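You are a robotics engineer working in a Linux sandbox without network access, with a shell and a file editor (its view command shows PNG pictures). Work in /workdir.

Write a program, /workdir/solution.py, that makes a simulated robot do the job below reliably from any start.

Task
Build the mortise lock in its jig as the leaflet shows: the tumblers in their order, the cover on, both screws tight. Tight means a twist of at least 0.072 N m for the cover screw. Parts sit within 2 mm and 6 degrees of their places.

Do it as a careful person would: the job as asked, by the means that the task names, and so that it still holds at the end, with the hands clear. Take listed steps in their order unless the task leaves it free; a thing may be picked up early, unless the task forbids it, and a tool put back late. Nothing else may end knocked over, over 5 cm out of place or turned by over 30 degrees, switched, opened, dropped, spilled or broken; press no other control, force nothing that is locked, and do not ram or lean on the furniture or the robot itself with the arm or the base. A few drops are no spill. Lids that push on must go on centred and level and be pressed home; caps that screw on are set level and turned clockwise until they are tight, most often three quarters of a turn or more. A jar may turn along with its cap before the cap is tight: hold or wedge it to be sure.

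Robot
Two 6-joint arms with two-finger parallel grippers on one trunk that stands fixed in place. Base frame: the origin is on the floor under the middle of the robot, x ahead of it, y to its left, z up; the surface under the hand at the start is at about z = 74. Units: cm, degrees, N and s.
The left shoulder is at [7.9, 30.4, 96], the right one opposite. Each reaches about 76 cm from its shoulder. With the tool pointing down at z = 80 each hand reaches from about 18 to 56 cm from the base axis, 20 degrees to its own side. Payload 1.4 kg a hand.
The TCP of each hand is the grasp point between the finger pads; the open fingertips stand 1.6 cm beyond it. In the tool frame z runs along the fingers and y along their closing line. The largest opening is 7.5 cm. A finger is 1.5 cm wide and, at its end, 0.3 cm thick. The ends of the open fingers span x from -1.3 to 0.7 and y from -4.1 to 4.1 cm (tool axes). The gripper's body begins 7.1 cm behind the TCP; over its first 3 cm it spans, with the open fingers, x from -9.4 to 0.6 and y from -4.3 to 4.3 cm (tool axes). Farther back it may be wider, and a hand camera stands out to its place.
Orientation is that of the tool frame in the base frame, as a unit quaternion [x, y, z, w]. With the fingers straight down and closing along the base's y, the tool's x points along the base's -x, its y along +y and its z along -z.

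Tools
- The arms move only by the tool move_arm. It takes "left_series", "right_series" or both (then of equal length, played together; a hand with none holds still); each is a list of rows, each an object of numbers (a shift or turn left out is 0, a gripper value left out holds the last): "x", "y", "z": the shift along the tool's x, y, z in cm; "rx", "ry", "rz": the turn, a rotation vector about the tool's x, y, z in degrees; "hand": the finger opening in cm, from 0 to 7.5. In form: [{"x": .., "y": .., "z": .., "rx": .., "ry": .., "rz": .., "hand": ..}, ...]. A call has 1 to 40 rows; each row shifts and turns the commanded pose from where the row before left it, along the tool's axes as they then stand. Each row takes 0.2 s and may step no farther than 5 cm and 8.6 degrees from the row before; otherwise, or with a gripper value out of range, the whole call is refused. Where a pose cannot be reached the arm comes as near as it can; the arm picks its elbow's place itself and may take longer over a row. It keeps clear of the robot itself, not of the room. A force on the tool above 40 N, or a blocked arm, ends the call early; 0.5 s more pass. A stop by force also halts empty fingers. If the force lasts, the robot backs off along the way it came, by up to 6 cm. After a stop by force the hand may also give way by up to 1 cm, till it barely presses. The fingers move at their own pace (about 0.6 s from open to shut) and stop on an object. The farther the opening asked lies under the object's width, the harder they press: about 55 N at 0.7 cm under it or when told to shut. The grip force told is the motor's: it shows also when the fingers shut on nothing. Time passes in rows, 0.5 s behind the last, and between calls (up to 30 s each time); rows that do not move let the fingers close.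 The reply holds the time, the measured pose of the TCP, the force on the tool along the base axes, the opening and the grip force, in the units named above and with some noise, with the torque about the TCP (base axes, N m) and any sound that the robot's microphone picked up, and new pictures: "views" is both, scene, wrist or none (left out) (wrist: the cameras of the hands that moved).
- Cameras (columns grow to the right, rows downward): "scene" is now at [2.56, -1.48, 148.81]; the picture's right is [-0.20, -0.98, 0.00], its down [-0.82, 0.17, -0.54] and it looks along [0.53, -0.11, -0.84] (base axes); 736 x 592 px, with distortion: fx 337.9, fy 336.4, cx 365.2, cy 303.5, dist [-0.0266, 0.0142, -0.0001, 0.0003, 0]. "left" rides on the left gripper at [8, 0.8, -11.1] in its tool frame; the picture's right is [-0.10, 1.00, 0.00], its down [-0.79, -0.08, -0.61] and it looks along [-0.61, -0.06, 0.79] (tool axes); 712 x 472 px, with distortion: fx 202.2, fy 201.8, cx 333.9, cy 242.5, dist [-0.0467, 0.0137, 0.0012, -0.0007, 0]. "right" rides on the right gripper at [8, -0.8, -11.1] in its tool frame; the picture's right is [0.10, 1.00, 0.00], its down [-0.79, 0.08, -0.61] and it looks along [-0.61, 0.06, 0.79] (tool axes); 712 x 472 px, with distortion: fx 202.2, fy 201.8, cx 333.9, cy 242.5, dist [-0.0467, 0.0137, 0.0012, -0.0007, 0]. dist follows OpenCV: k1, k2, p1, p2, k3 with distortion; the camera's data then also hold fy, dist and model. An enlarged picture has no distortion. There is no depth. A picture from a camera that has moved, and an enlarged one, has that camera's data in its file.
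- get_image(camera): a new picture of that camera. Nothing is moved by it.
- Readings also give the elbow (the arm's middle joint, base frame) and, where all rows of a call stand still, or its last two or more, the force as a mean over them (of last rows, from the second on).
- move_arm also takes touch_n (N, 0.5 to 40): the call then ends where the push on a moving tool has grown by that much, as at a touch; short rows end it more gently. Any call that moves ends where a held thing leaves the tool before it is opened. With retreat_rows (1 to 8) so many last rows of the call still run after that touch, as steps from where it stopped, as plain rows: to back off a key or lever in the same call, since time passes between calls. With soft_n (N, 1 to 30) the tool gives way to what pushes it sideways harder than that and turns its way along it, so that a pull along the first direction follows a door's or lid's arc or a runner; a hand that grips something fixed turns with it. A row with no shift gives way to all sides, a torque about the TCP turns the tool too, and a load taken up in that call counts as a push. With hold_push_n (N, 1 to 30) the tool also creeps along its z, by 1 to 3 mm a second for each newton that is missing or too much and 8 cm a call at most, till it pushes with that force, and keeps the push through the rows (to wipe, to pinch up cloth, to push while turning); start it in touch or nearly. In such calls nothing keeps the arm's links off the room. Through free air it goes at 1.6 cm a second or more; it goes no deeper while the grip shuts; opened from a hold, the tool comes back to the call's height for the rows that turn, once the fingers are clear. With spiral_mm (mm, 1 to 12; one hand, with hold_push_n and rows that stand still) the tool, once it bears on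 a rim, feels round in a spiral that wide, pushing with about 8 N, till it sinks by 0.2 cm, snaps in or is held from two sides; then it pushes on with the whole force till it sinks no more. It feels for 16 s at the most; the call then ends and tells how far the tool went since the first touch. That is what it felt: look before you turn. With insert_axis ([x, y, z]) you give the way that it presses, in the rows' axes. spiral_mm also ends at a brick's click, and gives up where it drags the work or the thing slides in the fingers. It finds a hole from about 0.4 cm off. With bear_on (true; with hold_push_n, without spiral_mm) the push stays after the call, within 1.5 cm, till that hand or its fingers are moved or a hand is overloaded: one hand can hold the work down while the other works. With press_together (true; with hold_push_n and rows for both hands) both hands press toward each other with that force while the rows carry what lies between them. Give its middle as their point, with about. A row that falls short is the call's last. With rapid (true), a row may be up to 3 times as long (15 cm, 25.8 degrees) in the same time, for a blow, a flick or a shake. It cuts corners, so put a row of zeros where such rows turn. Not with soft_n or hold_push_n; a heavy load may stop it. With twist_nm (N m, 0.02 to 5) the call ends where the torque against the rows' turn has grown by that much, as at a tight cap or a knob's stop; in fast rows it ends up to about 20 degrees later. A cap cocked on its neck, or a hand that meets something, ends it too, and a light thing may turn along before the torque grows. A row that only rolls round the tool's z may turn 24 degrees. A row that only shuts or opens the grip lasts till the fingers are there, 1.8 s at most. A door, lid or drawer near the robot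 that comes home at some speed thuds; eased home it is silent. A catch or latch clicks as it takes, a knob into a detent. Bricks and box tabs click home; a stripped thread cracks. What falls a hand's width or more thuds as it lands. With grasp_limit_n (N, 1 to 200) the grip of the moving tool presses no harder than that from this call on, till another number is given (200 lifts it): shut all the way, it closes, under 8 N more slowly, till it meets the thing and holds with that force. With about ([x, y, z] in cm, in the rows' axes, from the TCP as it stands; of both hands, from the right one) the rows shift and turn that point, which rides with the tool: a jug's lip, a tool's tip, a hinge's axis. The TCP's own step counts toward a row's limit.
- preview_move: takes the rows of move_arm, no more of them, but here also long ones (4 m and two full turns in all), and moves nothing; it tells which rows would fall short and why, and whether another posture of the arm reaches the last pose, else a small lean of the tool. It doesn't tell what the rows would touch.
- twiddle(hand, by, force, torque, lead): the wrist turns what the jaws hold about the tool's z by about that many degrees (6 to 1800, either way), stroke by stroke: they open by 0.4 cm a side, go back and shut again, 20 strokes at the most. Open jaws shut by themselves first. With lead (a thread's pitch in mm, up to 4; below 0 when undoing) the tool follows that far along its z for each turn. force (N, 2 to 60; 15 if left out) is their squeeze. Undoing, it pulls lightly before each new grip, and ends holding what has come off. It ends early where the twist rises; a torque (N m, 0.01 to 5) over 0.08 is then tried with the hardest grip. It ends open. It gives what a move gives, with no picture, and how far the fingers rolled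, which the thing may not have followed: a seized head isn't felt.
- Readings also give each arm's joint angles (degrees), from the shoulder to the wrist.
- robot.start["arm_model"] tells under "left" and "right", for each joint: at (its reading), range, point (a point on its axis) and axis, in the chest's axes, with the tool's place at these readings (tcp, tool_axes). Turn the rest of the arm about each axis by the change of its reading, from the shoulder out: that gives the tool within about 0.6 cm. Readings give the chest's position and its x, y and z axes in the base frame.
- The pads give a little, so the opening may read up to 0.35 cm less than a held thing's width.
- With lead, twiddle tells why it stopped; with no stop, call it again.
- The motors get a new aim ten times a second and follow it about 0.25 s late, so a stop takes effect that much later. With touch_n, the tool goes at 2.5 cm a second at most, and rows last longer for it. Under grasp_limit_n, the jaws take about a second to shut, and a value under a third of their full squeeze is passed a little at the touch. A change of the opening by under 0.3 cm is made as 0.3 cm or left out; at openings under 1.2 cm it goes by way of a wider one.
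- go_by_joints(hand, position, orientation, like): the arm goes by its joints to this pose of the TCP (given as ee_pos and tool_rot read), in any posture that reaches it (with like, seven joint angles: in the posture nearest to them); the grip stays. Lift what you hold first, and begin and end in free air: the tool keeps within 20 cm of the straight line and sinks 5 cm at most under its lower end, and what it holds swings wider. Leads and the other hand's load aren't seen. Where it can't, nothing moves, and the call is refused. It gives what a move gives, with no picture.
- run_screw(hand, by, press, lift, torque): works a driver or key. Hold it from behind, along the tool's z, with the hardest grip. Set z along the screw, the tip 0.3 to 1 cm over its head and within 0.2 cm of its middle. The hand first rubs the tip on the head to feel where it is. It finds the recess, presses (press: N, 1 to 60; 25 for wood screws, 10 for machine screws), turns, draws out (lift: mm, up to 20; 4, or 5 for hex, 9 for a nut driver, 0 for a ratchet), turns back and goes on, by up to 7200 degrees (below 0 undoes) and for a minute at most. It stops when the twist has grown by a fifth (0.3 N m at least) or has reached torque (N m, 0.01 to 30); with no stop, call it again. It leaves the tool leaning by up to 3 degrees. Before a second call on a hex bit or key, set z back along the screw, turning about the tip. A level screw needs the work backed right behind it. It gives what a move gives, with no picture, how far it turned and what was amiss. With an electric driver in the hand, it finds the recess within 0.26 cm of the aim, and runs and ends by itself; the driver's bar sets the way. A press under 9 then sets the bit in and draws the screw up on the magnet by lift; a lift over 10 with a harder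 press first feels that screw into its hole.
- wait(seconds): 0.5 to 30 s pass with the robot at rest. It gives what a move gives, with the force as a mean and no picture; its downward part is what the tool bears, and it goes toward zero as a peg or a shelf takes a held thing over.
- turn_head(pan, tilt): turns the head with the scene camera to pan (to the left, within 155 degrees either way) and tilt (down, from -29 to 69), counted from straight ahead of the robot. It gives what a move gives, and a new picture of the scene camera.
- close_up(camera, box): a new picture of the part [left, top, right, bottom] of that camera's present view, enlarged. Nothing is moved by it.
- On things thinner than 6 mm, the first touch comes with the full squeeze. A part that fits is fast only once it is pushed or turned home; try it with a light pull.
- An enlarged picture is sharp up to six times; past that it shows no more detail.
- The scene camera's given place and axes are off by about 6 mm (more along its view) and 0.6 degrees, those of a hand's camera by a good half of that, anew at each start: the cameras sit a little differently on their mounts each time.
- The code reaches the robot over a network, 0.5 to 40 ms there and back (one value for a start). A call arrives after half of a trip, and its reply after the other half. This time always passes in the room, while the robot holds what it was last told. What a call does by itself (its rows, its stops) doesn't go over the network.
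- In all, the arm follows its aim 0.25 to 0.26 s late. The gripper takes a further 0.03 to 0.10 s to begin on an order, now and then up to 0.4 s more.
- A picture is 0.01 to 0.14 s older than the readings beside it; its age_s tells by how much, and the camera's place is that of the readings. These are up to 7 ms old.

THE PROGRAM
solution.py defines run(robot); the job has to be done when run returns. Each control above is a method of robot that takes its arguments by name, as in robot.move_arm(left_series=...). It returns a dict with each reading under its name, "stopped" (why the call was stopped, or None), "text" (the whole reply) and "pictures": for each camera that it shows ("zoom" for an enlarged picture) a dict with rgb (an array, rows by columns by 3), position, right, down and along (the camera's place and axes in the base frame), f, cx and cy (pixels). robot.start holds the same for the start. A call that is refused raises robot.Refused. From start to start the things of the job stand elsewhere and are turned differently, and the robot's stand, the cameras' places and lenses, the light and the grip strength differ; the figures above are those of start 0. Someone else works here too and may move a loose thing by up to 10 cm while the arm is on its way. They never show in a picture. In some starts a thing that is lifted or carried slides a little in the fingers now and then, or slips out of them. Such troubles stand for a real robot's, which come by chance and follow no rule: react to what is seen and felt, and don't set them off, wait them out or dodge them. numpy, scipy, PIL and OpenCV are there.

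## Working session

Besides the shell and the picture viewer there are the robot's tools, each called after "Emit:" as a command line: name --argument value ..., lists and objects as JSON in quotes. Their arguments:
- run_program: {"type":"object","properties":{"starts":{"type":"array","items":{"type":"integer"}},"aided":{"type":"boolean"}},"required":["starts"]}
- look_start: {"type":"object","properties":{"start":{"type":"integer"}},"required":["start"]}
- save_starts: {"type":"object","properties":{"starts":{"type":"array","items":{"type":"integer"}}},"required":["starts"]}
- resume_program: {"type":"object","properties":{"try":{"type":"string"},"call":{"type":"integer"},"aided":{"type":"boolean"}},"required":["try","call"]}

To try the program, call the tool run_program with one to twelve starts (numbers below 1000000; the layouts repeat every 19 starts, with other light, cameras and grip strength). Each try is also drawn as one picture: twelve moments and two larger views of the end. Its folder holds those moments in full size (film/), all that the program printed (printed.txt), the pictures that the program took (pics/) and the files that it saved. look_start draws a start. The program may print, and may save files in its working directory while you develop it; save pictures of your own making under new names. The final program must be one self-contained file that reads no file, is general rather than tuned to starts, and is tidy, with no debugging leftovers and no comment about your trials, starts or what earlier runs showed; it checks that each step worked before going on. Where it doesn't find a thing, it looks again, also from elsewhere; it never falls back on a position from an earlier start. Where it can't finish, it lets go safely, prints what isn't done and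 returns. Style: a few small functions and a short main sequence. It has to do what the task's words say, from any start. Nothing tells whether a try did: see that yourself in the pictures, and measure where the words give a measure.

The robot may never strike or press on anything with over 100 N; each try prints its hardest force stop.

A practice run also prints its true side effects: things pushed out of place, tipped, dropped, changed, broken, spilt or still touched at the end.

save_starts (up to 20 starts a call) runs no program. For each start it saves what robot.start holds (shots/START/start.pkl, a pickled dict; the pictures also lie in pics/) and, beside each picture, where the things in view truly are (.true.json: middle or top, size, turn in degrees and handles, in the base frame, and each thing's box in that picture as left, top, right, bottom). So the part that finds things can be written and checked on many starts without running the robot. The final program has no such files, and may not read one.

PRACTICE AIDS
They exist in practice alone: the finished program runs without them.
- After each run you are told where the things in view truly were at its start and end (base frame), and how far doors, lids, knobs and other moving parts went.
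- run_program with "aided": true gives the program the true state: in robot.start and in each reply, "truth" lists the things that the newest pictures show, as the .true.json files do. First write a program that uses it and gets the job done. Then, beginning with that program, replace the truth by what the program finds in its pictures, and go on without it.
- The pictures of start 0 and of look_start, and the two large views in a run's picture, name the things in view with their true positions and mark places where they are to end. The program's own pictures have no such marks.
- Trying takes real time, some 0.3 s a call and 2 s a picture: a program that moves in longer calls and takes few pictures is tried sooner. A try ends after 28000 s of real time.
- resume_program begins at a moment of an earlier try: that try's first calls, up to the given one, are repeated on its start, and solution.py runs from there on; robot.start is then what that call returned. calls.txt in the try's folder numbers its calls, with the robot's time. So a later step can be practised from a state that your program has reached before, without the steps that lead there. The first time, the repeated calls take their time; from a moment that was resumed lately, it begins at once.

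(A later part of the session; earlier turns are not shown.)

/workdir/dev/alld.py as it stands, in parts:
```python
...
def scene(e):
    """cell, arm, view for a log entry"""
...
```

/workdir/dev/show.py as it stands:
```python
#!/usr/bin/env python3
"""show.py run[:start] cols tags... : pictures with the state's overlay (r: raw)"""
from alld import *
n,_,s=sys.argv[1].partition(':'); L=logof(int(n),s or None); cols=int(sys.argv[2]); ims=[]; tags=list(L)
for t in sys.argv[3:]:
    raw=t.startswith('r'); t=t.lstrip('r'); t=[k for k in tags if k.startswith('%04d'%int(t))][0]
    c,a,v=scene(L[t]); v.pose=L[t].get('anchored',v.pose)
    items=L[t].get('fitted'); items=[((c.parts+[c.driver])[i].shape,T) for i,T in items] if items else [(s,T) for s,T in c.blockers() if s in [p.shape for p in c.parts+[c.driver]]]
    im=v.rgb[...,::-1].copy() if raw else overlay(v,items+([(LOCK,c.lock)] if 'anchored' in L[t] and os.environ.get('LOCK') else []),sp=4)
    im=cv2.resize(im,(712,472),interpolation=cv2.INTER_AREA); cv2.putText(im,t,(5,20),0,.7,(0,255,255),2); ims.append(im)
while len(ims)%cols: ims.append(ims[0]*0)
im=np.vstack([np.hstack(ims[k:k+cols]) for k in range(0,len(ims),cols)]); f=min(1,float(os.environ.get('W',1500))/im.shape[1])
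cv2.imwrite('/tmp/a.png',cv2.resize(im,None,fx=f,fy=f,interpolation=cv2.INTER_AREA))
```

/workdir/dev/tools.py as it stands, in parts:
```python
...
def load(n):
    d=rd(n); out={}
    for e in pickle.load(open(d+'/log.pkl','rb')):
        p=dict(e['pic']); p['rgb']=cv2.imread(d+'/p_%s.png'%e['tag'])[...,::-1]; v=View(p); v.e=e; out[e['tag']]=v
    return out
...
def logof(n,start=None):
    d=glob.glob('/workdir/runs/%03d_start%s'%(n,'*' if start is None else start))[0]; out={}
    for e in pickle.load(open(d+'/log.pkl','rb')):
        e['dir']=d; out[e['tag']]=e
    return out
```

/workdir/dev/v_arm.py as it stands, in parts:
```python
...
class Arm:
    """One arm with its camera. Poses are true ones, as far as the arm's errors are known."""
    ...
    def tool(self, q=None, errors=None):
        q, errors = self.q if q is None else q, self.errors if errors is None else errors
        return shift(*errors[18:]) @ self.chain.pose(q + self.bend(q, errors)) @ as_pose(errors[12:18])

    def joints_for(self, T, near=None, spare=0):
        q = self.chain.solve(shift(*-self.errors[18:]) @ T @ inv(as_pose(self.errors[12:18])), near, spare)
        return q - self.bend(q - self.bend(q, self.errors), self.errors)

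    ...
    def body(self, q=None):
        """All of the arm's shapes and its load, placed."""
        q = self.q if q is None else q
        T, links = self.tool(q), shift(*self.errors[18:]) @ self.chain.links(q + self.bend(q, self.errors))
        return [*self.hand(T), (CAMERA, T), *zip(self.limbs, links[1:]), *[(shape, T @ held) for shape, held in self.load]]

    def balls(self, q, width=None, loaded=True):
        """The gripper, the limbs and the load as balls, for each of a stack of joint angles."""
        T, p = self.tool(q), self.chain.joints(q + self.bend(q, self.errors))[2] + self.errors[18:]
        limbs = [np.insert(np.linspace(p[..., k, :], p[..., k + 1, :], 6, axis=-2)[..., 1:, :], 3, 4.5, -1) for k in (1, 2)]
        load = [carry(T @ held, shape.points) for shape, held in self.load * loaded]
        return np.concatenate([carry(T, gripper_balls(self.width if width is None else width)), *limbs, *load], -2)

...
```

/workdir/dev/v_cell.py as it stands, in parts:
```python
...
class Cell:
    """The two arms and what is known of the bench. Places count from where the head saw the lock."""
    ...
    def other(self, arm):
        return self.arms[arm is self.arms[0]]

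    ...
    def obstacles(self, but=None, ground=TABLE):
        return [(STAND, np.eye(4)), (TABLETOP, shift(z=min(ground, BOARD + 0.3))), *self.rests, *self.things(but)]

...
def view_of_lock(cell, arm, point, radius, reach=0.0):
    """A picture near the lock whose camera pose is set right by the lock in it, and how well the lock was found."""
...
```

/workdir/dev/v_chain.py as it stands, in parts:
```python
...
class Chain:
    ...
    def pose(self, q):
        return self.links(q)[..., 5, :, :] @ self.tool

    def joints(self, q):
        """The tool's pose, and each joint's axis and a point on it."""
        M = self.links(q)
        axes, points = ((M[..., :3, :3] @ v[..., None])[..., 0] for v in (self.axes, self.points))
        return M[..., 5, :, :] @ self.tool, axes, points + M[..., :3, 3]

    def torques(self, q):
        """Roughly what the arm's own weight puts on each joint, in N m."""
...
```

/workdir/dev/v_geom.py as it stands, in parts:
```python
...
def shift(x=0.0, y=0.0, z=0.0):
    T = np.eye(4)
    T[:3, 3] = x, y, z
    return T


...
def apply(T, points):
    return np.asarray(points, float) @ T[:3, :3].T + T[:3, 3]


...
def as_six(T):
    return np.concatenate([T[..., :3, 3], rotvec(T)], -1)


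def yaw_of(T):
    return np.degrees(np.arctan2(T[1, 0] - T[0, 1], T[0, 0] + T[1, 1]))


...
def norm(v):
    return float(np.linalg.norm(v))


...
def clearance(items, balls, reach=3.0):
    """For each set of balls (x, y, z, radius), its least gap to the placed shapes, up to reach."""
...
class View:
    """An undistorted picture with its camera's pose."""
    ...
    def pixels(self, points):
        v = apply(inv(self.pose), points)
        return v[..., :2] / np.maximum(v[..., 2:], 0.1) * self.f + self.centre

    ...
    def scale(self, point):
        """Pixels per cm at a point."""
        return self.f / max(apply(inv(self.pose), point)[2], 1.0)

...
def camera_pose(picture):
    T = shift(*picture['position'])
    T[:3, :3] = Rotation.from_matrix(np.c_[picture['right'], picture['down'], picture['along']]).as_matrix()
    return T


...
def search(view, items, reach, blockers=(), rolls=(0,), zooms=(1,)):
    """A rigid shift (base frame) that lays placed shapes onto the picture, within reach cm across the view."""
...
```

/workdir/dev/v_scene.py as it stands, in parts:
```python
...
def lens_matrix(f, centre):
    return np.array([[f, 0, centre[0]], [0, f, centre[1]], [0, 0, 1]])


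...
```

```bash
cd /workdir/dev; cat > t12.py <<'EOF'
from alld import *
import json
for s in '59 62 63 64'.split():
    L=logof(48,s); d='/workdir/runs/048_start%s/pics/'%s; out=[]
    J=[json.load(open(f)) for f in sorted(glob.glob(d+'*_zoom.json'),key=lambda f:int(f.split('/')[-1].split('_')[0]))]; J=[j for j in J if j['position'][2]<140]
    E=[(t,e) for t,e in L.items() if t[0] in '01' and t[-1] in 'lr']
    c,a,v=scene(E[0][1]); arms=c.arms; eyes=[inv(x.chain.pose(Arm(c.robot,x.side).q))@camera_pose(x.lens) for x in arms]
    D=[]
    for (t,e),j in zip(E,J):
        k=t[-1]=='r'; P=arms[k].chain.pose(e['state']['arms'][k]['q'])@eyes[k]
        D.append(j['position']-P[:3,3])
        if s=='64' and 80<int(t[:4])<135 or t in('0711l','0709l','0687l','0812l','0847l'): print(s,t,D[-1],j['age_s'])
    D=np.array(D); k=np.argsort(-np.linalg.norm(D,axis=1))[:4]; print(s,[(E[i][0],D[i].round(2).tolist()) for i in k])
EOF
python3 t12.py; ./lg 048_start62 xxx | sed -n '/===== driver/,/Setback/p' | tail -22| cut -c1-150; ./lg 048_start59 xxx | sed -n '/^67[0-9]/,/^687 watch/p' | tail -12| cut -c1-150
```

```text
59 0687l [-0.087  0.053 -0.217] 0.042
59 [('0533l', [0.1, 0.15, 0.55]), ('0528l', [0.1, 0.15, 0.54]), ('0517l', [0.08, 0.18, 0.47]), ('0338r', [-0.01, 0.16, 0.46])]
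62 0709l [-0.022  0.047  0.036] 0.024
62 0812l [0.043 0.024 0.024] 0.033
62 0847l [ 0.193 -0.066 -0.046] 0.019
62 [('0968l', [0.25, -0.14, -0.18]), ('0674l', [-0.2, -0.06, 0.24]), ('0521l', [0.01, -0.03, 0.31]), ('0526l', [0.01, -0.03, 0.31])]
63 0709l [-0.041 -0.09  -0.003] 0.127
63 0711l [ 0.111 -0.047  0.015] 0.112
63 [('0302r', [-0.07, 0.0, -0.37]), ('0470l', [0.05, -0.09, -0.36]), ('0475l', [0.05, -0.09, -0.36]), ('0297r', [-0.06, 0.0, -0.36])]
64 0082l [-0.018 -0.07   0.064] 0.026
64 0086l [ 0.022 -0.055  0.001] 0.03
64 0087r [-0.038 -0.125 -0.068] 0.041
64 0091l [-0.033 -0.011  0.026] 0.045
64 0092r [ 0.252 -0.045 -0.048] 0.019
64 0096l [-0.036  0.005  0.009] 0.016
64 0097r [ 0.292 -0.025 -0.038] 0.023
64 0100l [-0.055 -0.014  0.034] 0.026
64 0101r [ 0.302 -0.015 -0.048] 0.044
64 0105l [ 0.    -0.023  0.052] 0.033
64 0106r [ 0.352  0.005 -0.038] 0.048
64 0110l [-0.028 -0.008  0.005] 0.042
64 0111r [ 0.372  0.025 -0.028] 0.017
64 0118l [-0.003  0.023  0.021] 0.034
64 0119r [ 0.412  0.045 -0.028] 0.041
64 0123l [-0.019  0.041  0.016] 0.033
64 0124r [ 0.422  0.055 -0.028] 0.041
64 0126l [-0.013  0.014  0.036] 0.028
64 0132l [-0.006  0.009 -0.011] 0.046
64 [('0596l', [-0.09, -0.15, -0.47]), ('0591l', [-0.09, -0.14, -0.45]), ('0502l', [0.25, -0.03, 0.38]), ('0124r', [0.42, 0.06, -0.03])]
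784 settle 64,9,176 42,4,94 60,23,160
785 lock 0785l q .78 [.3 -.1 .22 -.41 -.38 -.05]
786 post_observer h50 t30 [-25. -4. 19.] own [ 2. -13. 17.]
787 lock 0787l q .82 [-.37 .05 -.05 .14 .36 .29]
787 refine 0785l,0787l q .90 [-.01 -.12 .06 -.13 -.14 -.06]
787 refine 0785l,0787l q .82 [-.04 . .46 -1.27 -.06 -.04]
787 refine 0785l,0787l q .82 [-.03 . .01 -1.38 -.5 -.01]
787 screw [-3.84 7.88 .86 -1.27 -.07 -.04]
795 settle 2,5,15 30,6,36 -26,-11,-5 27,13,91 23,-9,24 -21,5,16 41,15,73 12,6,45
796 drive True [-.31 . -1.3 ] [.36 1.77 .08] [.1, -1.7, 13.6]
800 settle -16,-11,110 60,10,140
801 lock 0801l q .81 [.18 -.02 -.04 .25 -.32 .09]
802 post_observer h-130 t15 [-. 23. 23.] own [ 2. -13. 17.]
803 lock 0803l q .76 [.06 .07 .05 -.39 -.22 -.04]
803 refine 0801l,0803l q .86 [. -.02 .06 -.15 .11 -.03]
803 refine 0801l,0803l q .83 [-.04 -.02 -.03 .1 -.59 -. ]
803 refine 0801l,0803l q .84 [-.04 -.01 -.47 . -.74 .04]
803 screw [-3.83 7.89 .38 . -.74 .04]
808 post_observer h70 t-15 [-7. 8. 18.] own [-2. -13. 19.]
811 settle -9,42,134 -19,2,58 31,16,132
812 lock 0812l q .00 [. . -. . . -.]
812 watch:1342 < sight_bit:1477 < tighten:1498 < drive_screws:1564 < <lambda>:1615 < persist:1596 Setback('the left camera has lost the lock')
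673 refine 0673r q .54 [.02 -.04 -. .01 .01 6.02]
673 spot left screw True [37.98 -50.12 74.61] yaw -147 tilt 79
673 choose_move left screw right w .92 pick h-148 t-27 place h60 t52 e94
675 ground 73.42493427318459 74.74042658852495
677 settle 
678 at grasp [-.09 .12 .04]
679 grip 0 .79 42.0
681 refine 0681r q .77 [.05 .12 -.05 -1.63 1.76 5.56]
685 post_observer h-29 t16 [-3. 17. 19.] own [-7. -13. 3.]
686 lock 0686r q .81 [.28 -.34 .57 -.06 .14 .15]
687 lock 0687l q .37 [-.23 -.14 .27 .02 .56 -.17]
687 watch:1342 < sight_load:1354 < put_in:1407 < fetch_and_fit:1553 < <lambda>:1612 < persist:1596 Setback('the left camera has lost the lock')
```

```bash
cd /workdir/dev; LOCK=1 ./show.py 48:62 3 812 847 898; cp /tmp/a.png /tmp/b.png; LOCK=1 ./show.py 48:59 3 687 803 805; python3 -c "
import cv2,numpy as np
cv2.imwrite('/tmp/a.png',np.vstack([cv2.imread('/tmp/b.png'),cv2.imread('/tmp/a.png')]))"; python3 - <<'EOF'
import sys; sys.path.insert(0,'/workdir/dev')
from alld import *
L=logof(48,'63')
for t in '0698l','0709l','0711l':
    c,a,v=scene(L[t]); print(t,a.q,a.errors[18:],a.errors[:6]-0, c.other(a).q)
EOF
```

```text
0698l [-21.29   45.804  46.573  75.285  87.224  -9.21 ] [-0.068 -0.031 -0.146] [ 0.613 -0.528 -0.737 -2.827  0.569 -0.631] [ 23.664  33.965  66.31   48.195  50.49  -49.858]
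0709l [ -51.684   32.302   74.401   83.222   59.74  -101.801] [-0.023 -0.007 -0.063] [ 0.613 -0.528 -0.737 -2.827  0.569 -0.631] [ 23.331  35.971  63.277  51.807  51.623 -50.837]
0711l [-15.753  56.802  32.358  68.909 106.101  31.131] [-0.015 -0.246 -0.088] [ 0.613 -0.528 -0.737 -2.827  0.569 -0.631] [ 23.331  35.971  63.277  51.807  51.623 -50.837]
```

View /tmp/a.png

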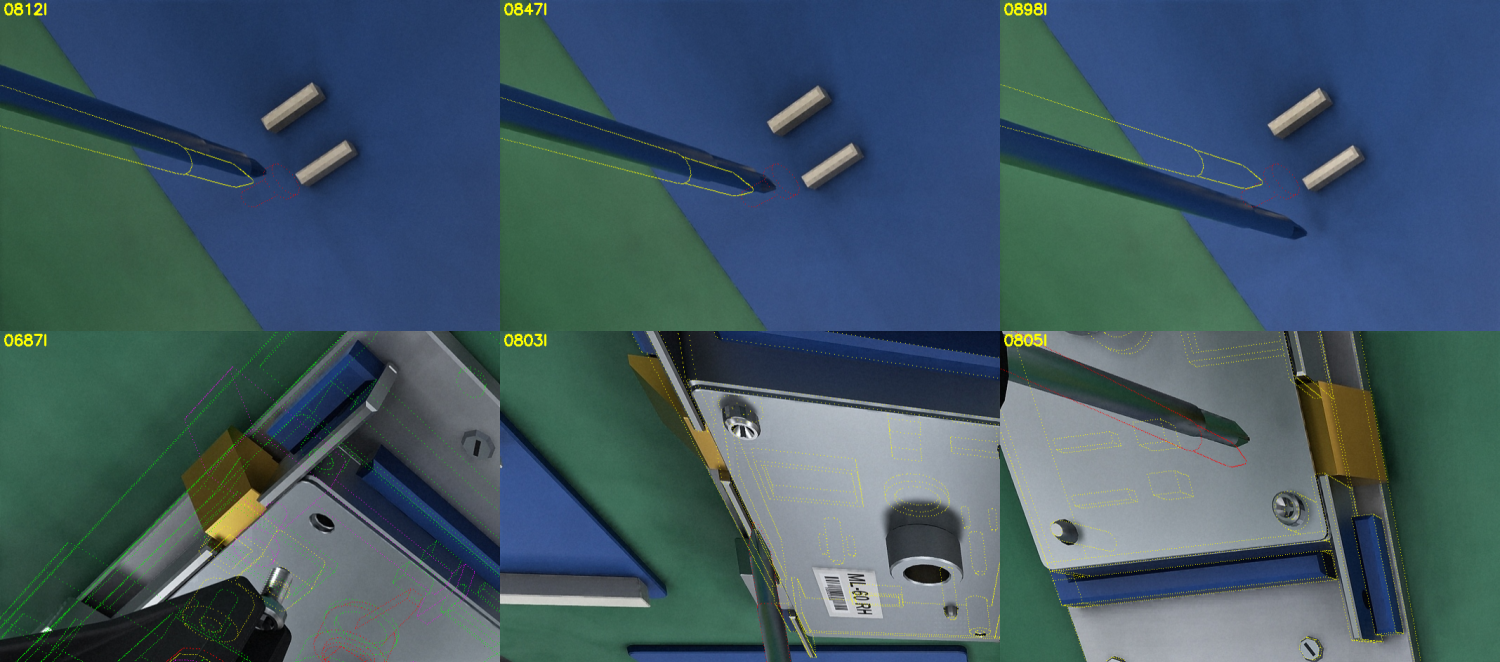

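```bash
cd /workdir/dev; cat > t13.py <<'EOF'
from alld import *
for s,t in ('63','0711l'),('59','0687l'),('63','0698l'):
    L=logof(48,s); e=L[t]; c,a,v=scene(e); before=v.pose.copy()
    v2,q=view_of_lock(c,a,e['point'],e['radius'],2.5)
    print(t,'q',q,as_six(shift(*-e['point'])@v2.pose@inv(before)@shift(*e['point'])),'cam',(v2.pose-before)[:3,3],'joints',a.q,'torque',a.chain.torques(a.q))
    print('   dq',a.joints_for(v2.pose@inv(a.eye),a.q,8)-a.q,'clear',clearance(c.other(a).body(),a.balls(a.q),9.),clearance(c.obstacles(),a.balls(a.q),9.), 'tcp',a.tool()[:3,3])
EOF
python3 t13.py
```

```text
0711l q 0.8392843884638255 [ 1.066  0.014  1.395 -1.005 -2.688  0.288] cam [0.011 0.357 0.909] joints [-15.753  56.802  32.358  68.909 106.101  31.131] torque [ 0.    12.783  5.632  0.602 -0.112  0.002]
   dq [ 0.484 -3.959  4.956 -3.848  0.338  0.053] clear 6.513274722907504 3.7872799274491626 tcp [58.527 12.893 93.471]
0687l q 0.6935054610709543 [-1.121  0.333 -1.003  2.465  1.258  0.178] cam [-0.78  -0.445 -0.235] joints [-19.081  64.657  26.761  68.813  90.533  10.818] torque [ 0.    13.344  5.622  0.545  0.007 -0.004]
   dq [-1.023 -1.204  3.811 -0.621 -2.173 -0.676] clear 4.139475038688772 3.857864996077481 tcp [59.542 14.175 88.543]
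0698l q 0.8063334456847127 [ 0.223 -0.08   0.197 -0.571 -0.199  0.03 ] cam [ 0.129  0.155 -0.028] joints [-21.29   45.804  46.573  75.285  87.224  -9.21 ] torque [ 0.    11.574  5.448  0.352  0.016 -0.001]
   dq [ 0.32  -0.148  0.219 -0.465  0.527  0.153] clear 6.194644033179802 4.525995709056559 tcp [50.641 12.978 95.076]
```

```bash
cd /workdir/dev; cat > t13.py <<'EOF'
from alld import *
import re
R=[]
for s in '57 59 61 62 63 64'.split():
    L=logof(48,s); last={}
    for line in open('/workdir/runs/048_start%s/log.txt'%s):
        m=re.search(r'lock (\d+[lr]) q ([\d.]+) \[(.*)\]',line)
        if m and int(m[1][:4])>48:
            k=m[1][-1]=='r'; q=L[m[1]]['state']['arms'][k]['q']; x=np.array(m[3].split(),float)
            R.append((int(s),int(m[1][:4]),k,float(m[2]),np.abs(q-last.get(k,q*0)).max(),norm(x[:3]),norm(x[3:]),*q)); last[k]=q
R=np.array(R); far=R[R[:,4]>10]
for a,b in (20,30),(30,35),(35,40),(40,50),(50,70),(70,180):
    r=far[(far[:,9]>=a)&(far[:,9]<b)]
    if len(r): print(a,b,len(r),'q<.6:',(r[:,3]<.6).sum(),'shift',np.percentile(r[:,5],[50,90,100]),'turn',np.percentile(r[:,6],[50,90,100]))
print(far[(far[:,9]<38)][:,[0,1,2,3,5,6,7,8,9,10,11,12]])
EOF
python3 t13.py
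```

```text
20 30 3 q<.6: 1 shift [0.381 0.397 0.401] turn [0.586 0.645 0.66 ]
30 35 5 q<.6: 1 shift [0.243 0.405 0.426] turn [0.571 0.651 0.655]
35 40 2 q<.6: 0 shift [0.568 0.881 0.959] turn [0.554 0.576 0.581]
40 50 14 q<.6: 0 shift [0.338 0.604 0.734] turn [0.432 0.663 0.891]
50 70 53 q<.6: 0 shift [0.314 0.387 1.049] turn [0.415 0.82  1.277]
70 180 112 q<.6: 2 shift [0.262 0.419 1.153] turn [0.351 0.563 0.803]
[[  59.     394.       0.       0.75     0.375    0.334  -18.939   56.264   34.993   42.902  109.659   22.881]
 [  59.     687.       0.       0.37     0.381    0.586  -19.081   64.657   26.761   68.813   90.533   10.818]
 [  61.     144.       0.       0.77     0.177    0.528  -33.243   70.608   35.914   64.871   84.488  -34.562]
 [  61.     610.       0.       0.79     0.177    0.571  -12.208   69.462   30.911   77.261  104.142 -104.552]
 [  62.     223.       0.       0.7      0.22     0.284  -37.121   75.499   29.756   55.989   74.365  -40.152]
 [  62.     275.       0.       0.68     0.199    0.108  -36.12    76.021   31.81    52.548   76.046  -38.856]
 [  62.     751.       0.       0.74     0.959    0.581  -19.715   58.667   37.172   86.552   92.686  -32.178]
 [  63.     711.       0.       0.2      0.243    0.655  -15.753   56.802   32.358   68.909  106.101   31.131]
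 [  64.     502.       0.       0.81     0.401    0.66    -6.517   72.519   29.561   66.393  151.836   78.161]
 [  64.     637.       0.       0.7      0.426    0.645  -16.095   60.757   33.953   40.187  136.213   35.973]]
```

View /workdir/runs/048_start63/film.png

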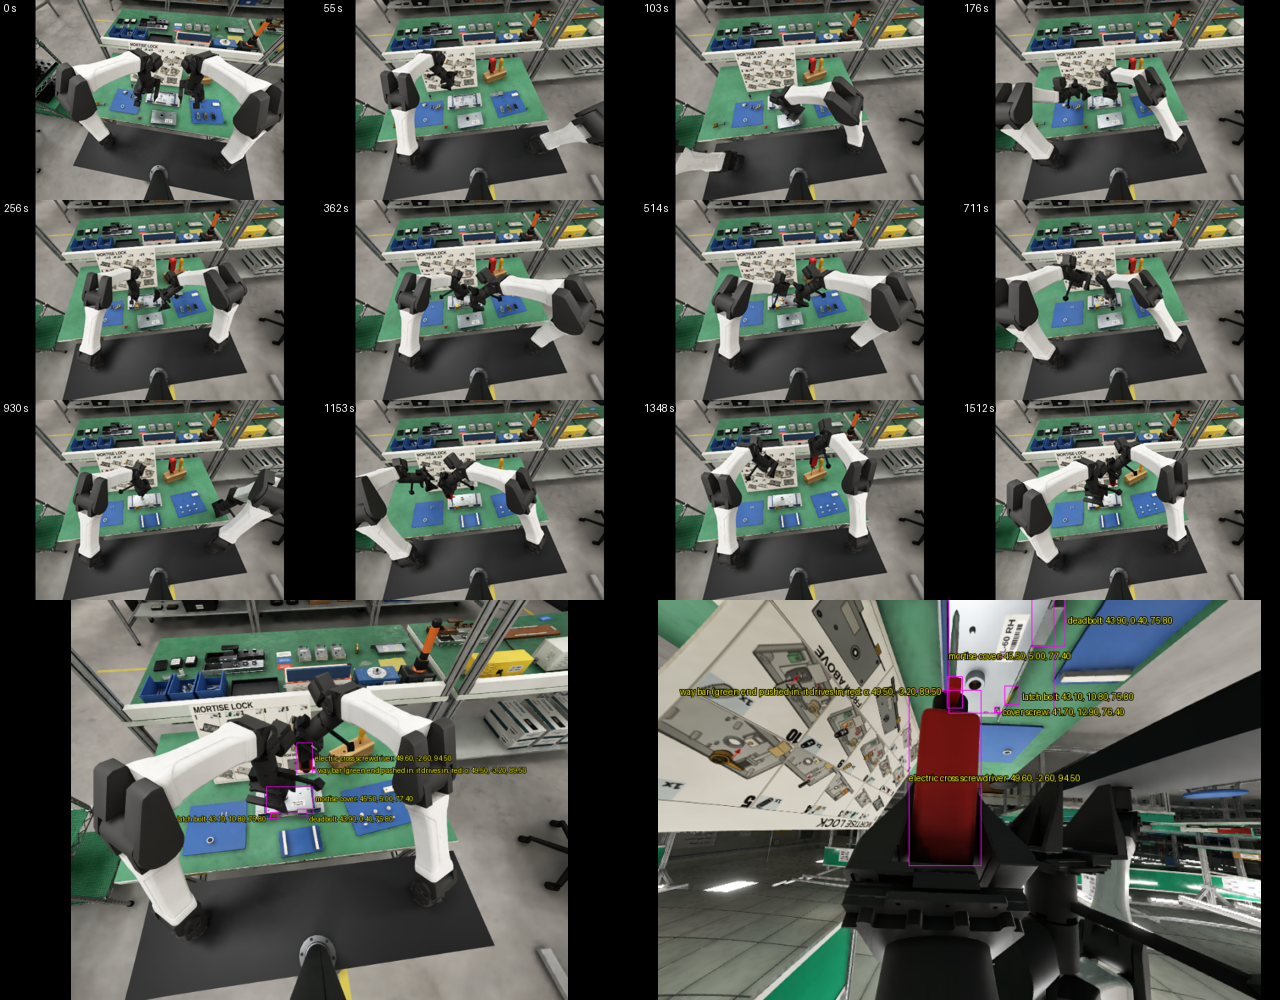

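```bash
cd /workdir/dev; cat > t13.py <<'EOF'
from alld import *
L=logof(48,'63'); c,_,_=scene(L['end']); l,r=c.arms
print(l.q,r.q); print(l.chain.points, l.chain.axes, l.chain.tool[:3,3],l.chain.at)
for a,b in (l,r),(r,l):
    B=a.balls(a.q)
    for k,it in enumerate(b.body()):
        g=clearance([it],B[:,None],12.); i=g.argmin()
        if g[i]<7: print(a.side,'ball',i,len(B),apply(inv(a.tool()),B[i,:3]),B[i,3],'shape',k,g[i])
print(l.chain.joints(l.q)[2],r.chain.joints(r.q)[2],l.tool()[:3,3],r.tool()[:3,3])
print(apply(inv(l.chain.tool),l.chain.points))
EOF
python3 t13.py;  ./lg 048_start63 xxx | sed -n '/^799 /,$p' | cut -c1-150 | tail -14; ./lg 048_start63 | sed -n '/^33[0-9] /,/^343 f/p' | cut -c1-150
```

```text
[ -35.973   26.817   80.362   76.567   88.91  -104.881] [ 24.627  35.124  67.612  46.215  52.427 -48.909]
[[  6.    30.01  91.91]
 [  7.72  28.99  96.  ]
 [ 13.42  25.65 121.56]
 [ 35.15  12.88 120.39]
 [ 38.48  10.93 112.94]
 [ 35.03  12.93 109.46]] [[-0.    -0.     1.   ]
 [ 0.507  0.862  0.   ]
 [ 0.507  0.862  0.   ]
 [ 0.507  0.862  0.   ]
 [-0.862  0.507  0.011]
 [-0.013  0.001 -1.   ]] [30.46 12.96 96.42] [-30.44  14.5   91.92  74.23  90.35 -30.16]
left ball 249 250 [ -4.35    0.025 -24.043] 4.5 shape 0 2.9203528548928546
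left ball 219 250 [ 0.45  -6.145 -5.   ] 0.0 shape 2 5.347608558378511
left ball 238 250 [  8.4  -0.8 -11.7] 1.7 shape 5 6.004913193206678
left ball 211 250 [-4.475 -6.145 -5.   ] 0.0 shape 6 6.152241313485046
right ball 228 470 [-3.3  3.3 -6.6] 1.9 shape 1 3.311450763377073
right ball 222 470 [-8.3  3.3 -6.6] 1.9 shape 2 6.298099447301778
right ball 247 470 [ -4.059  11.626 -26.242] 4.5 shape 3 5.795248739946539
right ball 222 470 [-8.3  3.3 -6.6] 1.9 shape 5 5.675496021585891
[[  6.     30.01   91.91 ]
 [  7.614  28.829  96.   ]
 [ 17.255  21.842 119.562]
 [ 37.638   7.047 118.059]
 [ 40.434   5.024 110.411]
 [ 37.098   7.526 107.152]] [[  6.    -29.99   91.91 ]
 [  7.818 -29.151  96.   ]
 [ 21.628 -22.822 117.596]
 [ 44.551 -12.319 118.047]
 [ 51.095  -9.317 113.748]
 [ 48.437  -8.165 109.313]] [36.329  3.384 94.306] [51.513 -2.415 96.221]
[[ 24.481  16.93    4.834]
 [ 22.809  15.92    0.722]
 [ 17.424  12.62  -24.911]
 [ -4.381  -0.046 -24.029]
 [ -7.816  -1.984 -16.623]
 [ -4.401  -0.002 -13.098]]
823 grip 0 4.18 51.1
830 refine 0830r q .85 [.06 -.1 .04 .04 -.53 .81]
832 refine 0832r q .84 [-.03 -.02 .04 -.01 .11 -.5 ]
835 post_observer h-11 t14 [-11. 19. 24.] own [-. -13. 19.]
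836 settle 38,6,108
837 lock 0837l q .79 [.14 -.04 .14 -.2 -.48 .23]
838 post_observer h70 t0 [-18. -1. 26.] own [-. -13. 19.]
839 lock 0839l q .80 [.22 -. -.11 -.37 -.2 .14]
839 refine 0837l,0839l q .75 [-.31 .07 .39 -1.35 -.5 -.21]
839 refine 0837l,0839l q .81 [-.03 .07 .02 -2.11 -1.2 .05]
839 refine 0837l,0839l q .81 [-.03 .07 -.41 -2.29 -1.47 .06]
839 screw [3.79 -7.87 .44 -2.29 -1.47 .06]
840 follow:650 < settle:696 < settle:1704 < tighten:1503 < drive_screws:1564 < <lambda>:1615 < persist:1596 Setback('the way of the right arm is block
840 ===== end
330 grip 3.95 3.92 .0
333 seated True [-.22 -.04 .07 .08 -.11 -.18]
333 ===== brass tumbler
333 choose_move brass tumbler right w 2.2 pick h8 t19 place h0 t18 e77
335 spot brass tumbler True [36.89 -27.72 75.3 ] yaw 8 tilt 1
335 choose_move brass tumbler right w 2.2 pick h8 t18 place h0 t18 e77
337 settle -4,-0,-0
338 at grasp [-.04 .01 .11]
339 grip 0 2.09 28.0
343 follow:650 < glide:669 < post_observer:1332 < put_in:1406 < fetch_and_fit:1553 < <lambda>:1612 < persist:1596 Setback('the way of the left arm is 
```

```bash
cd /workdir/dev; ./lg 048_start57 | sed -n '/===== follower/,/===== cam/p' | cut -c1-170; ./lg 048_start59 | sed -n '/===== switch/,/===== motor/p' | cut -c1-170
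```

```text
163 ===== follower
163 choose_move follower right w 2.27 pick h92 t17 place h-59 t18 e84
166 spot follower True [31.36 10.47 75.89] yaw 151 tilt 2
166 choose_move follower right w 2.27 pick h91 t20 place h-59 t18 e84
168 settle 9,2,2
169 at grasp [. -.12 .07]
170 grip 0 2.21 25.8
174 post_observer h-69 t45 [8. 28. 13.] own [-7. 10. 10.]
179 settle 57,22,59 -4,-10,26 13,8,37
185 settle 25,20,46 21,-2,33 14,18,32 14,11,30
188 seated False [.08 -.07 .38 7.2 3.02 .28]
191 settle 16,-8,36 10,-6,18
197 settle 22,30,45 5,-4,22 9,9,49 15,6,22
200 seated False [.06 -.01 .52 3.14 1.66 -.04]
204 settle -1,-9,36 43,7,43 16,5,46
209 settle 11,16,39 2,2,17 20,15,50
212 seated False [.25 -.28 .25 6.09 3.48 -1.29]
215 settle 13,-6,48 8,-2,25
225 settle 23,4,39 18,11,25 9,14,31 4,6,36 -4,1,24 34,20,50 21,13,36 3,-1,30
228 seated False [-.01 -.02 .26 -.1 .35 .17]
231 settle 2,7,46 22,10,36
234 settle 7,2,22
237 seated False [.08 .01 .57 1.65 .74 .16]
239 settle 15,6,38
244 settle 39,15,60 9,11,42 19,13,38
247 seated False [.08 .01 .57 1.49 1.36 .08]
248 put_in:1409 < fetch_and_fit:1553 < <lambda>:1612 < persist:1596 Setback('the follower does not go in')
249 grip 0 2.21 26.7
254 grip 3.71 3.72 .1
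255 choose_move follower right w 2.27 pick h25 t30 place h-74 t30 e76
257 spot follower True [42.23 -56.79 75.4 ] yaw 100 tilt 0
257 choose_move follower right w 2.27 pick h25 t18 place h-74 t18 e80
261 settle 3,-19,11 -1,-11,11 7,7,-3
262 at grasp [-.12 .12 -.05]
263 grip 0 2.18 27.2
268 post_observer h-70 t45 [7. 28. 13.] own [-4. 11. 10.]
273 settle 14,-18,53 6,5,13 14,6,31
276 settle 16,12,47
279 seated True [-.02 -.02 .09 .14 -.15 .34]
281 grip 2.78 2.77 .2
284 seated True [-.02 -.02 .09 -.54 -.2 .24]
284 ===== cam
47 ===== switch
47 choose_move switch right w 2.0 pick h23 t-24 place h-90 t-24 e60
49 spot switch True [37.51 -42.06 74.75] yaw 112 tilt 1
49 choose_move switch right w 2.0 pick h22 t-25 place h-90 t-24 e60
52 settle 2,-20,12 -3,7,-2
53 at grasp [-.1 -.01 -.03]
54 grip 0 1.91 31.7
58 post_observer h-89 t61 [. 29. 15.] own [-. 3. 15.]
64 settle 65,5,73 28,0,57 12,21,36 18,-9,43
67 settle 15,9,36
70 seated False [.13 .12 .81 2.24 .2 -.11]
76 settle 18,-31,75 10,3,61 38,3,58 22,10,56 19,8,55
81 settle 17,5,23 -6,10,18 7,1,21
84 seated False [.15 .1 .68 -1.66 .47 -.02]
85 settle 
92 settle 0,-21,45 20,-3,36 -5,7,30 22,1,36 18,-2,33
95 seated False [.31 .12 .7 -3.58 -.37 -.24]
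99 settle 4,9,49 39,-2,53 7,-4,49
104 settle 15,12,41 22,16,42 11,3,43
107 seated False [.11 .09 .87 4.77 .32 -.16]
111 settle 4,-19,59 36,-7,53 19,4,48
116 settle 15,12,35 24,0,40 19,1,39
119 seated False [.18 .07 .85 1.54 -.42 -.19]
122 settle -16,-16,53 16,3,47
125 settle 13,-0,41
128 seated False [.28 .08 .79 -1.17 -.14 .05]
129 put_in:1409 < fetch_and_fit:1553 < <lambda>:1612 < persist:1596 Setback('the switch does not go in')
130 grip 0 1.91 31.7
135 grip 3.41 3.4 .1
136 choose_move switch right w 1.0 pick h-40 t24 place h-0 t24 e74
138 spot switch True [48.08 -50.97 75.23] yaw -39 tilt 1
138 choose_move switch right w 1.0 pick h-39 t24 place h-0 t24 e74
144 settle -5,-24,11 -7,8,-13 -4,10,-6 17,-10,17 -1,1,-13
145 at grasp [-.03 .03 .04]
146 grip 0 .89 37.2
150 post_observer h-30 t30 [-9. 24. 19.] own [-12. -. 8.]
154 settle 58,-14,57 15,8,48
159 settle 4,1,8 18,23,57 5,1,26
162 seated False [.07 -.07 .51 .26 .02 .25]
166 settle 36,-6,80 29,9,31 2,10,46
169 settle 12,6,40
172 seated True [.03 -.03 .12 -.02 -.18 -.17]
174 grip 1.49 1.49 .1
177 seated True [.02 -.04 .12 -.56 .13 -.48]
177 ===== motor
```

```bash
cd /workdir/dev; ./lg 048_start61 | sed -n '/===== motor/,/===== latch/p;/===== deadbolt/,/===== black/p' | cut -c1-150 | grep -v settle
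```

```text
69 ===== motor
69 choose_move motor right w 1.8 pick h50 t1 place h-140 t0 e105
71 spot motor True [41.33 -15.59 74.88] yaw -130 tilt 1
71 choose_move motor right w 1.8 pick h50 t-1 place h-140 t0 e105
75 at grasp [.04 .02 .09]
76 grip 0 1.72 31.7
79 STOPPED move_arm stopped in row 34 (right hand): the held thing left the tool; the commanded pose is now the measured one
79 follow:650 < glide:669 < travel:1027 < put_down:1385 < fetch_and_fit:1554 < <lambda>:1612 < persist:1596 Setback('the way of the right arm is block
80 grip 0 .0 .1
92 fetch_and_fit:1549 < <lambda>:1612 < persist:1596 Setback('the motor is not to be seen')
101 choose_move motor right w 1.8 pick h-28 t-1 place h-140 t0 e84
103 spot motor False [34.41 -48.68 74.93] yaw 152 tilt 2
104 spot motor True [34.18 -48.77 74.93] yaw 162 tilt 4
104 choose_move motor right w 1.8 pick h-18 t-4 place h-140 t0 e84
106 spot motor False [34.18 -48.77 74.93] yaw 162 tilt 4
107 spot motor False [34.18 -48.77 74.93] yaw 162 tilt 4
107 approach:1254 < fetch_and_fit:1550 < <lambda>:1612 < persist:1596 Setback('the motor is not where it was')
117 fetch_and_fit:1549 < <lambda>:1612 < persist:1596 Setback('the motor is not to be seen')
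117 SKIPPED motor
117 ===== latch
311 ===== deadbolt
311 choose_move deadbolt right w 3.4 pick h90 t11 place h-0 t12 e81
313 spot deadbolt True [53.97 -31.86 74.75] yaw 91 tilt 1
313 choose_move deadbolt right w 3.4 pick h91 t12 place h-0 t12 e81
315 STOPPED move_arm stopped in row 6 (right hand): the arm was blocked (forearm on something outside); the commanded pose is now the measured one
315 choose_move deadbolt right w 3.4 pick h91 t12 place h-0 t12 e81
317 spot deadbolt True [53.93 -31.38 74.78] yaw 91 tilt 1
317 choose_move deadbolt right w 3.4 pick h91 t12 place h-0 t12 e81
327 at grasp [.27 -.01 .71]
328 grip 0 .04 .7
329 grip 4.4 4.36 .0
330 grasp:1286 < fetch_and_fit:1551 < <lambda>:1612 < persist:1596 Setback('the fingers did not close on the deadbolt')
330 choose_move deadbolt right w 3.4 pick h91 t12 place h-0 t12 e81
332 spot deadbolt True [53.33 -31.23 74.93] yaw 91 tilt 0
332 choose_move deadbolt right w 3.4 pick h91 t12 place h-0 t12 e81
339 at grasp [.15 .03 .18]
340 grip 0 3.34 25.8
344 post_observer h-129 t30 [3. 27. 18.] own [-13. -1. 13.]
354 seated False [-.26 -.04 .07 -.11 .05 -.12]
363 seated False [-.28 -.04 .08 .2 .01 -.13]
373 seated False [-.39 -.05 .07 -.16 -.06 -.05]
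384 seated False [-.27 -.04 .09 .39 -. . ]
400 seated True [-.22 -.04 .09 .26 .01 -.01]
402 grip 3.94 3.94 .1
405 seated False [-.26 -.03 .07 -.61 -.2 .2 ]
405 check_seated:1419 < put_in:1411 < fetch_and_fit:1553 < <lambda>:1612 < persist:1596 Setback('the deadbolt does not sit right')
405 choose_move deadbolt right w 3.4 pick h-0 t18 place h-0 t18 e89
409 spot deadbolt False [49.58 -9.74 75.87] yaw -0 tilt 1
410 spot deadbolt False [49.58 -9.74 75.87] yaw -0 tilt 1
410 approach:1254 < fetch_and_fit:1550 < <lambda>:1612 < persist:1596 Setback('the deadbolt is not where it was')
410 SKIPPED deadbolt
410 ===== brass tumbler
410 choose_move brass tumbler right w 2.2 pick h1 t19 place h-0 t18 e81
412 spot brass tumbler True [41.52 -34.49 75.53] yaw 1 tilt 1
412 choose_move brass tumbler right w 2.2 pick h1 t18 place h-0 t18 e81
415 at grasp [-.01 .06 .06]
416 grip 0 2.12 26.3
420 post_observer h-110 t45 [-5. 26. 18.] own [-14. -2. 10.]
437 seated False [-.02 -.06 1.11 -.1 .17 .41]
445 seated False [.01 -.05 1.07 -.22 1.5 .43]
455 seated False [-.05 -.03 1.08 -.14 .26 .13]
464 seated False [-.04 -.04 1.05 .11 .45 .3 ]
471 seated False [-.05 -.04 1.02 .15 .59 .27]
480 seated False [-.05 -.02 .98 -.22 .5 .23]
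481 put_in:1409 < fetch_and_fit:1553 < <lambda>:1612 < persist:1596 Setback('the brass tumbler does not go in')
482 grip 0 2.1 26.1
487 grip 3.6 3.58 .2
488 choose_move brass tumbler right w 2.2 pick h40 t18 place h-0 t18 e81
490 spot brass tumbler True [45.33 -54.05 74.49] yaw 38 tilt 1
490 choose_move brass tumbler right w 2.2 pick h38 t17 place h-0 t18 e81
497 at grasp [.09 -.04 .27]
498 grip 0 2.1 26.4
503 post_observer h-109 t45 [-5. 26. 18.] own [-14. -1. 11.]
513 seated True [-.02 -.04 .08 -.73 .51 -.64]
515 grip 2.7 2.7 .1
518 seated True [-.03 -.04 .05 -1.03 .21 -.51]
518 ===== black tumbler
```

```bash
cd /workdir/dev; sed -n '74,80p' /workdir/runs/048_start61/calls.txt; LOCK=1 ./show.py 48:61 3 r78 r103 r104 r311 404 405
```

```text
74 159.4 s move_arm
75 160.5 s move_arm
76 161.7 s move_arm
77 163.4 s move_arm
78 163.4 s close_up
79 171.6 s move_arm
80 172.3 s move_arm
```

View /tmp/a.png

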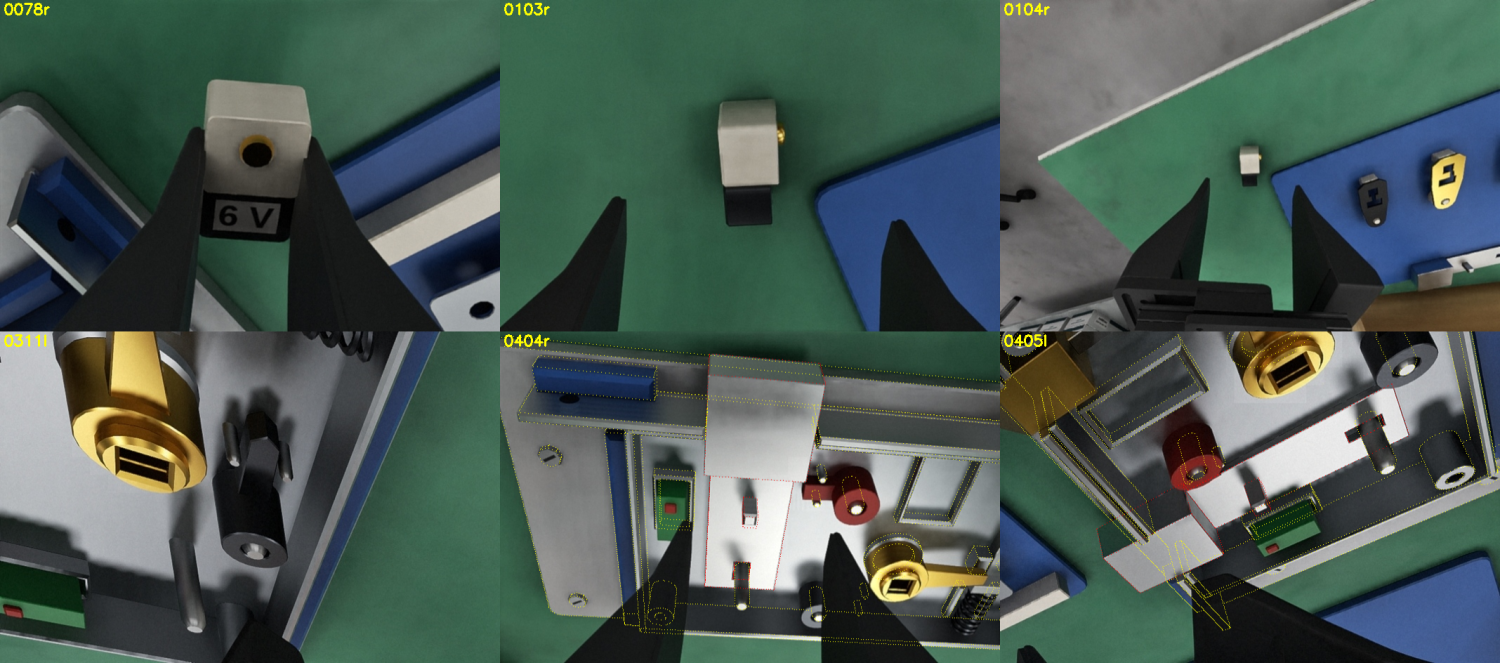

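```bash
cd /workdir/dev; cat > t14.py <<'EOF'
from alld import *
class R: start=pickle.load(open('/workdir/shots/0/start.pkl','rb'))
c=Cell(R); p=R.start['pictures']['scene']; K=lens_matrix(p['f'],(p['cx'],p['cy']))
im=cv2.undistort(p['rgb'],K,np.array(p['dist'])); v=View(dict(p,rgb=im)); out=[]
for a in c.arms:
    S=4; big=cv2.resize(im[...,::-1],None,fx=S,fy=S,interpolation=cv2.INTER_CUBIC); big=(255*(big/255.)**.55).astype(np.uint8)
    T,ax,pt=a.chain.joints(a.q); B=a.balls(a.q); B=B[B[:,3]>3]
    for b,col in [(b,(0,255,255)) for b in B]+[(np.r_[pt[4]+k*(pt[4]-apply(T,(-4.4,0,-16.6)))/4,3.3],(0,0,255)) for k in (0,3)]:
        cv2.circle(big,tuple(((v.pixels(b[:3])+.5)*S).astype(int)),int(b[3]*v.scale(b[:3])*S),col,1)
    x,y=(v.pixels(pt[4])*S).astype(int); out.append(big[max(y-300,0):y+300,max(x-330,0):x+330][:600,:660])
cv2.imwrite('/tmp/a.png',np.hstack([cv2.resize(o,(660,600)) for o in out]))
L=logof(48,'61'); c,a,v=scene(L['0313r']); print(c.rack[:3,3],yaw_of(c.rack),c.driver.pose[:3,3],apply(c.rack,(0,-8.2,12.5)),a.q,a.chain.joints(a.q)[2][2:])
EOF
python3 t14.py
```

```text
[ 64.223 -30.588  81.004] -10.495783005746153 [ 64.223 -30.586  96.604] [ 62.73  -38.649  93.505] [ -2.82   53.298  62.766  61.229  76.453 -92.662] [[ 29.132 -31.124 111.77 ]
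 [ 53.741 -32.34  106.387]
 [ 58.03  -32.558  99.182]
 [ 54.29  -31.543  95.567]]
```

View /tmp/a.png

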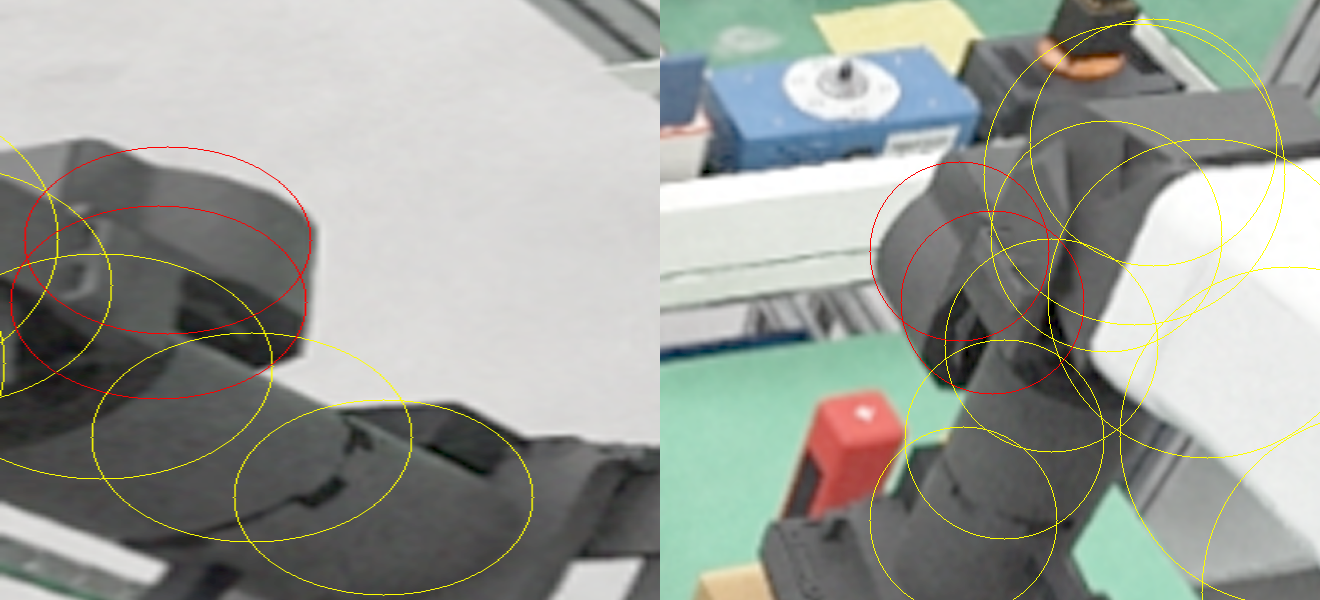

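```bash
cd /workdir/dev; ./lg 048_start61 | sed -n '/===== left screw/,/===== driver/p' | cut -c1-140 | grep -v 'settle\|grip 0\|post_obs' | awk '!(/choose_move/ && p==$3$4$5$6){print} {p=/choose_move/?$3$4$5$6:""}' | head -64
```

```text
595 ===== left screw
595 choose_move left screw right w .92 pick h58 t-28 place h24 t52 e113
598 spot left screw True [28.77 -19.37 74.63] yaw 68 tilt 79
598 choose_move left screw right w .92 pick h68 t-27 place h24 t52 e113
600 ground 74.18499620335093 74.76080799836521
603 at grasp [-.11 -.05 .04]
618 seated False [.11 -.08 .69 -.88 2.28 -.03]
634 seated True [.06 .04 .31 5.51 -6.63 -.44]
636 grip 1.38 1.38 .1
639 seated False [.07 .27 .09 .5 .01 -.51]
639 check_seated:1419 < put_in:1411 < fetch_and_fit:1553 < <lambda>:1612 < persist:1596 Setback('the left screw does not sit right')
639 choose_move left screw right w .92 pick h23 t42 place h96 t42 e77
642 spot left screw False [47.73 3.08 77.08] yaw 23 tilt 1
643 spot left screw False [47.73 3.08 77.08] yaw 23 tilt 1
643 approach:1254 < fetch_and_fit:1550 < <lambda>:1612 < persist:1596 Setback('the left screw is not where it was')
653 choose_move left screw left w 1.8 pick h-19 t48 place h30 t48 e138
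656 spot left screw True [41.47 -26.75 74.46] yaw 81 tilt 82
656 choose_move left screw right w .92 pick h82 t10 place h60 t12 e78
660 spot left screw True [38.72 -25.59 74.61] yaw 75 tilt 80
660 choose_move left screw right w .92 pick h75 t12 place h60 t12 e78
662 ground 74.1218506756557 74.72193004384634
667 at grasp [.01 .04 -.03]
675 grip 2.3 2.28 .0
676 choose_move left screw left w .92 pick h60 t-28 place h-72 t52 e109
679 spot left screw True [35.61 5.53 74.47] yaw 60 tilt 81
679 choose_move left screw left w .92 pick h60 t-29 place h-72 t52 e109
681 ground 73.96099683488835 74.57657095047294
685 at grasp [-.03 .04 .05]
708 seated False [.49 -.58 1.16 .19 -1.18 -1.23]
728 seated False [.21 -.12 .68 1.2 -.33 -.28]
742 seated False [.28 .21 .37 -.14 -1.56 -.47]
757 seated False [.56 -.47 1.56 -1.08 -.54 .04]
770 seated False [.37 .06 -.14 1.32 -.37 -1.03]
782 seated False [-.24 .16 -.37 2. -.24 1.73]
783 put_in:1409 < fetch_and_fit:1553 < <lambda>:1612 < persist:1596 Setback('the left screw does not go in')
789 grip 2.3 2.28 .0
790 choose_move left screw left w .92 pick h-160 t-30 place h-72 t50 e108
792 spot left screw True [38.29 6.74 74.63] yaw 38 tilt 79
792 choose_move left screw left w .92 pick h38 t-29 place h-72 t50 e108
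795 spot left screw True [38.25 6.83 74.45] yaw 33 tilt 81
795 choose_move left screw left w .92 pick h33 t-29 place h-72 t52 e110
797 ground 74.1568705342478 74.55486262209718
801 at grasp [-.13 .01 .05]
826 seated False [-.14 .23 1.32 2.13 3.82 .03]
846 seated False [.29 -.45 .8 -1.25 -2.07 -.08]
855 seated False [.2 .49 .72 .49 2.57 .4 ]
872 seated False [.59 -.4 .75 .68 -2.83 1.21]
882 seated False [.6 -.19 .05 -3.5 2.28 1.32]
890 seated False [.21 .09 .47 4.83 2.36 .28]
891 put_in:1409 < fetch_and_fit:1553 < <lambda>:1612 < persist:1596 Setback('the left screw does not go in')
891 SKIPPED left screw
892 grip 7 7.04 .0
892 ===== right screw
892 choose_move right screw left w 1.8 pick h-84 t42 place h-10 t42 e45
894 spot right screw False [49.31 19.36 74.58] yaw -174 tilt 81
895 spot right screw True [49.03 22.31 74.6 ] yaw 160 tilt 81
895 choose_move right screw left w 1.8 pick h-110 t36 place h-10 t36 e41
897 spot right screw False [49.03 22.31 74.6 ] yaw 160 tilt 81
898 spot right screw True [48.95 22.15 74.46] yaw 12 tilt 80
898 choose_move right screw left w .92 pick h12 t36 place h-60 t36 e80
900 spot right screw False [48.95 22.15 74.46] yaw 12 tilt 80
901 spot right screw True [49.55 20.6 74.56] yaw 172 tilt 80
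901 choose_move right screw left w 1.8 pick h-99 t42 place h-10 t42 e45
903 spot right screw False [49.55 20.6 74.56] yaw 172 tilt 80
```

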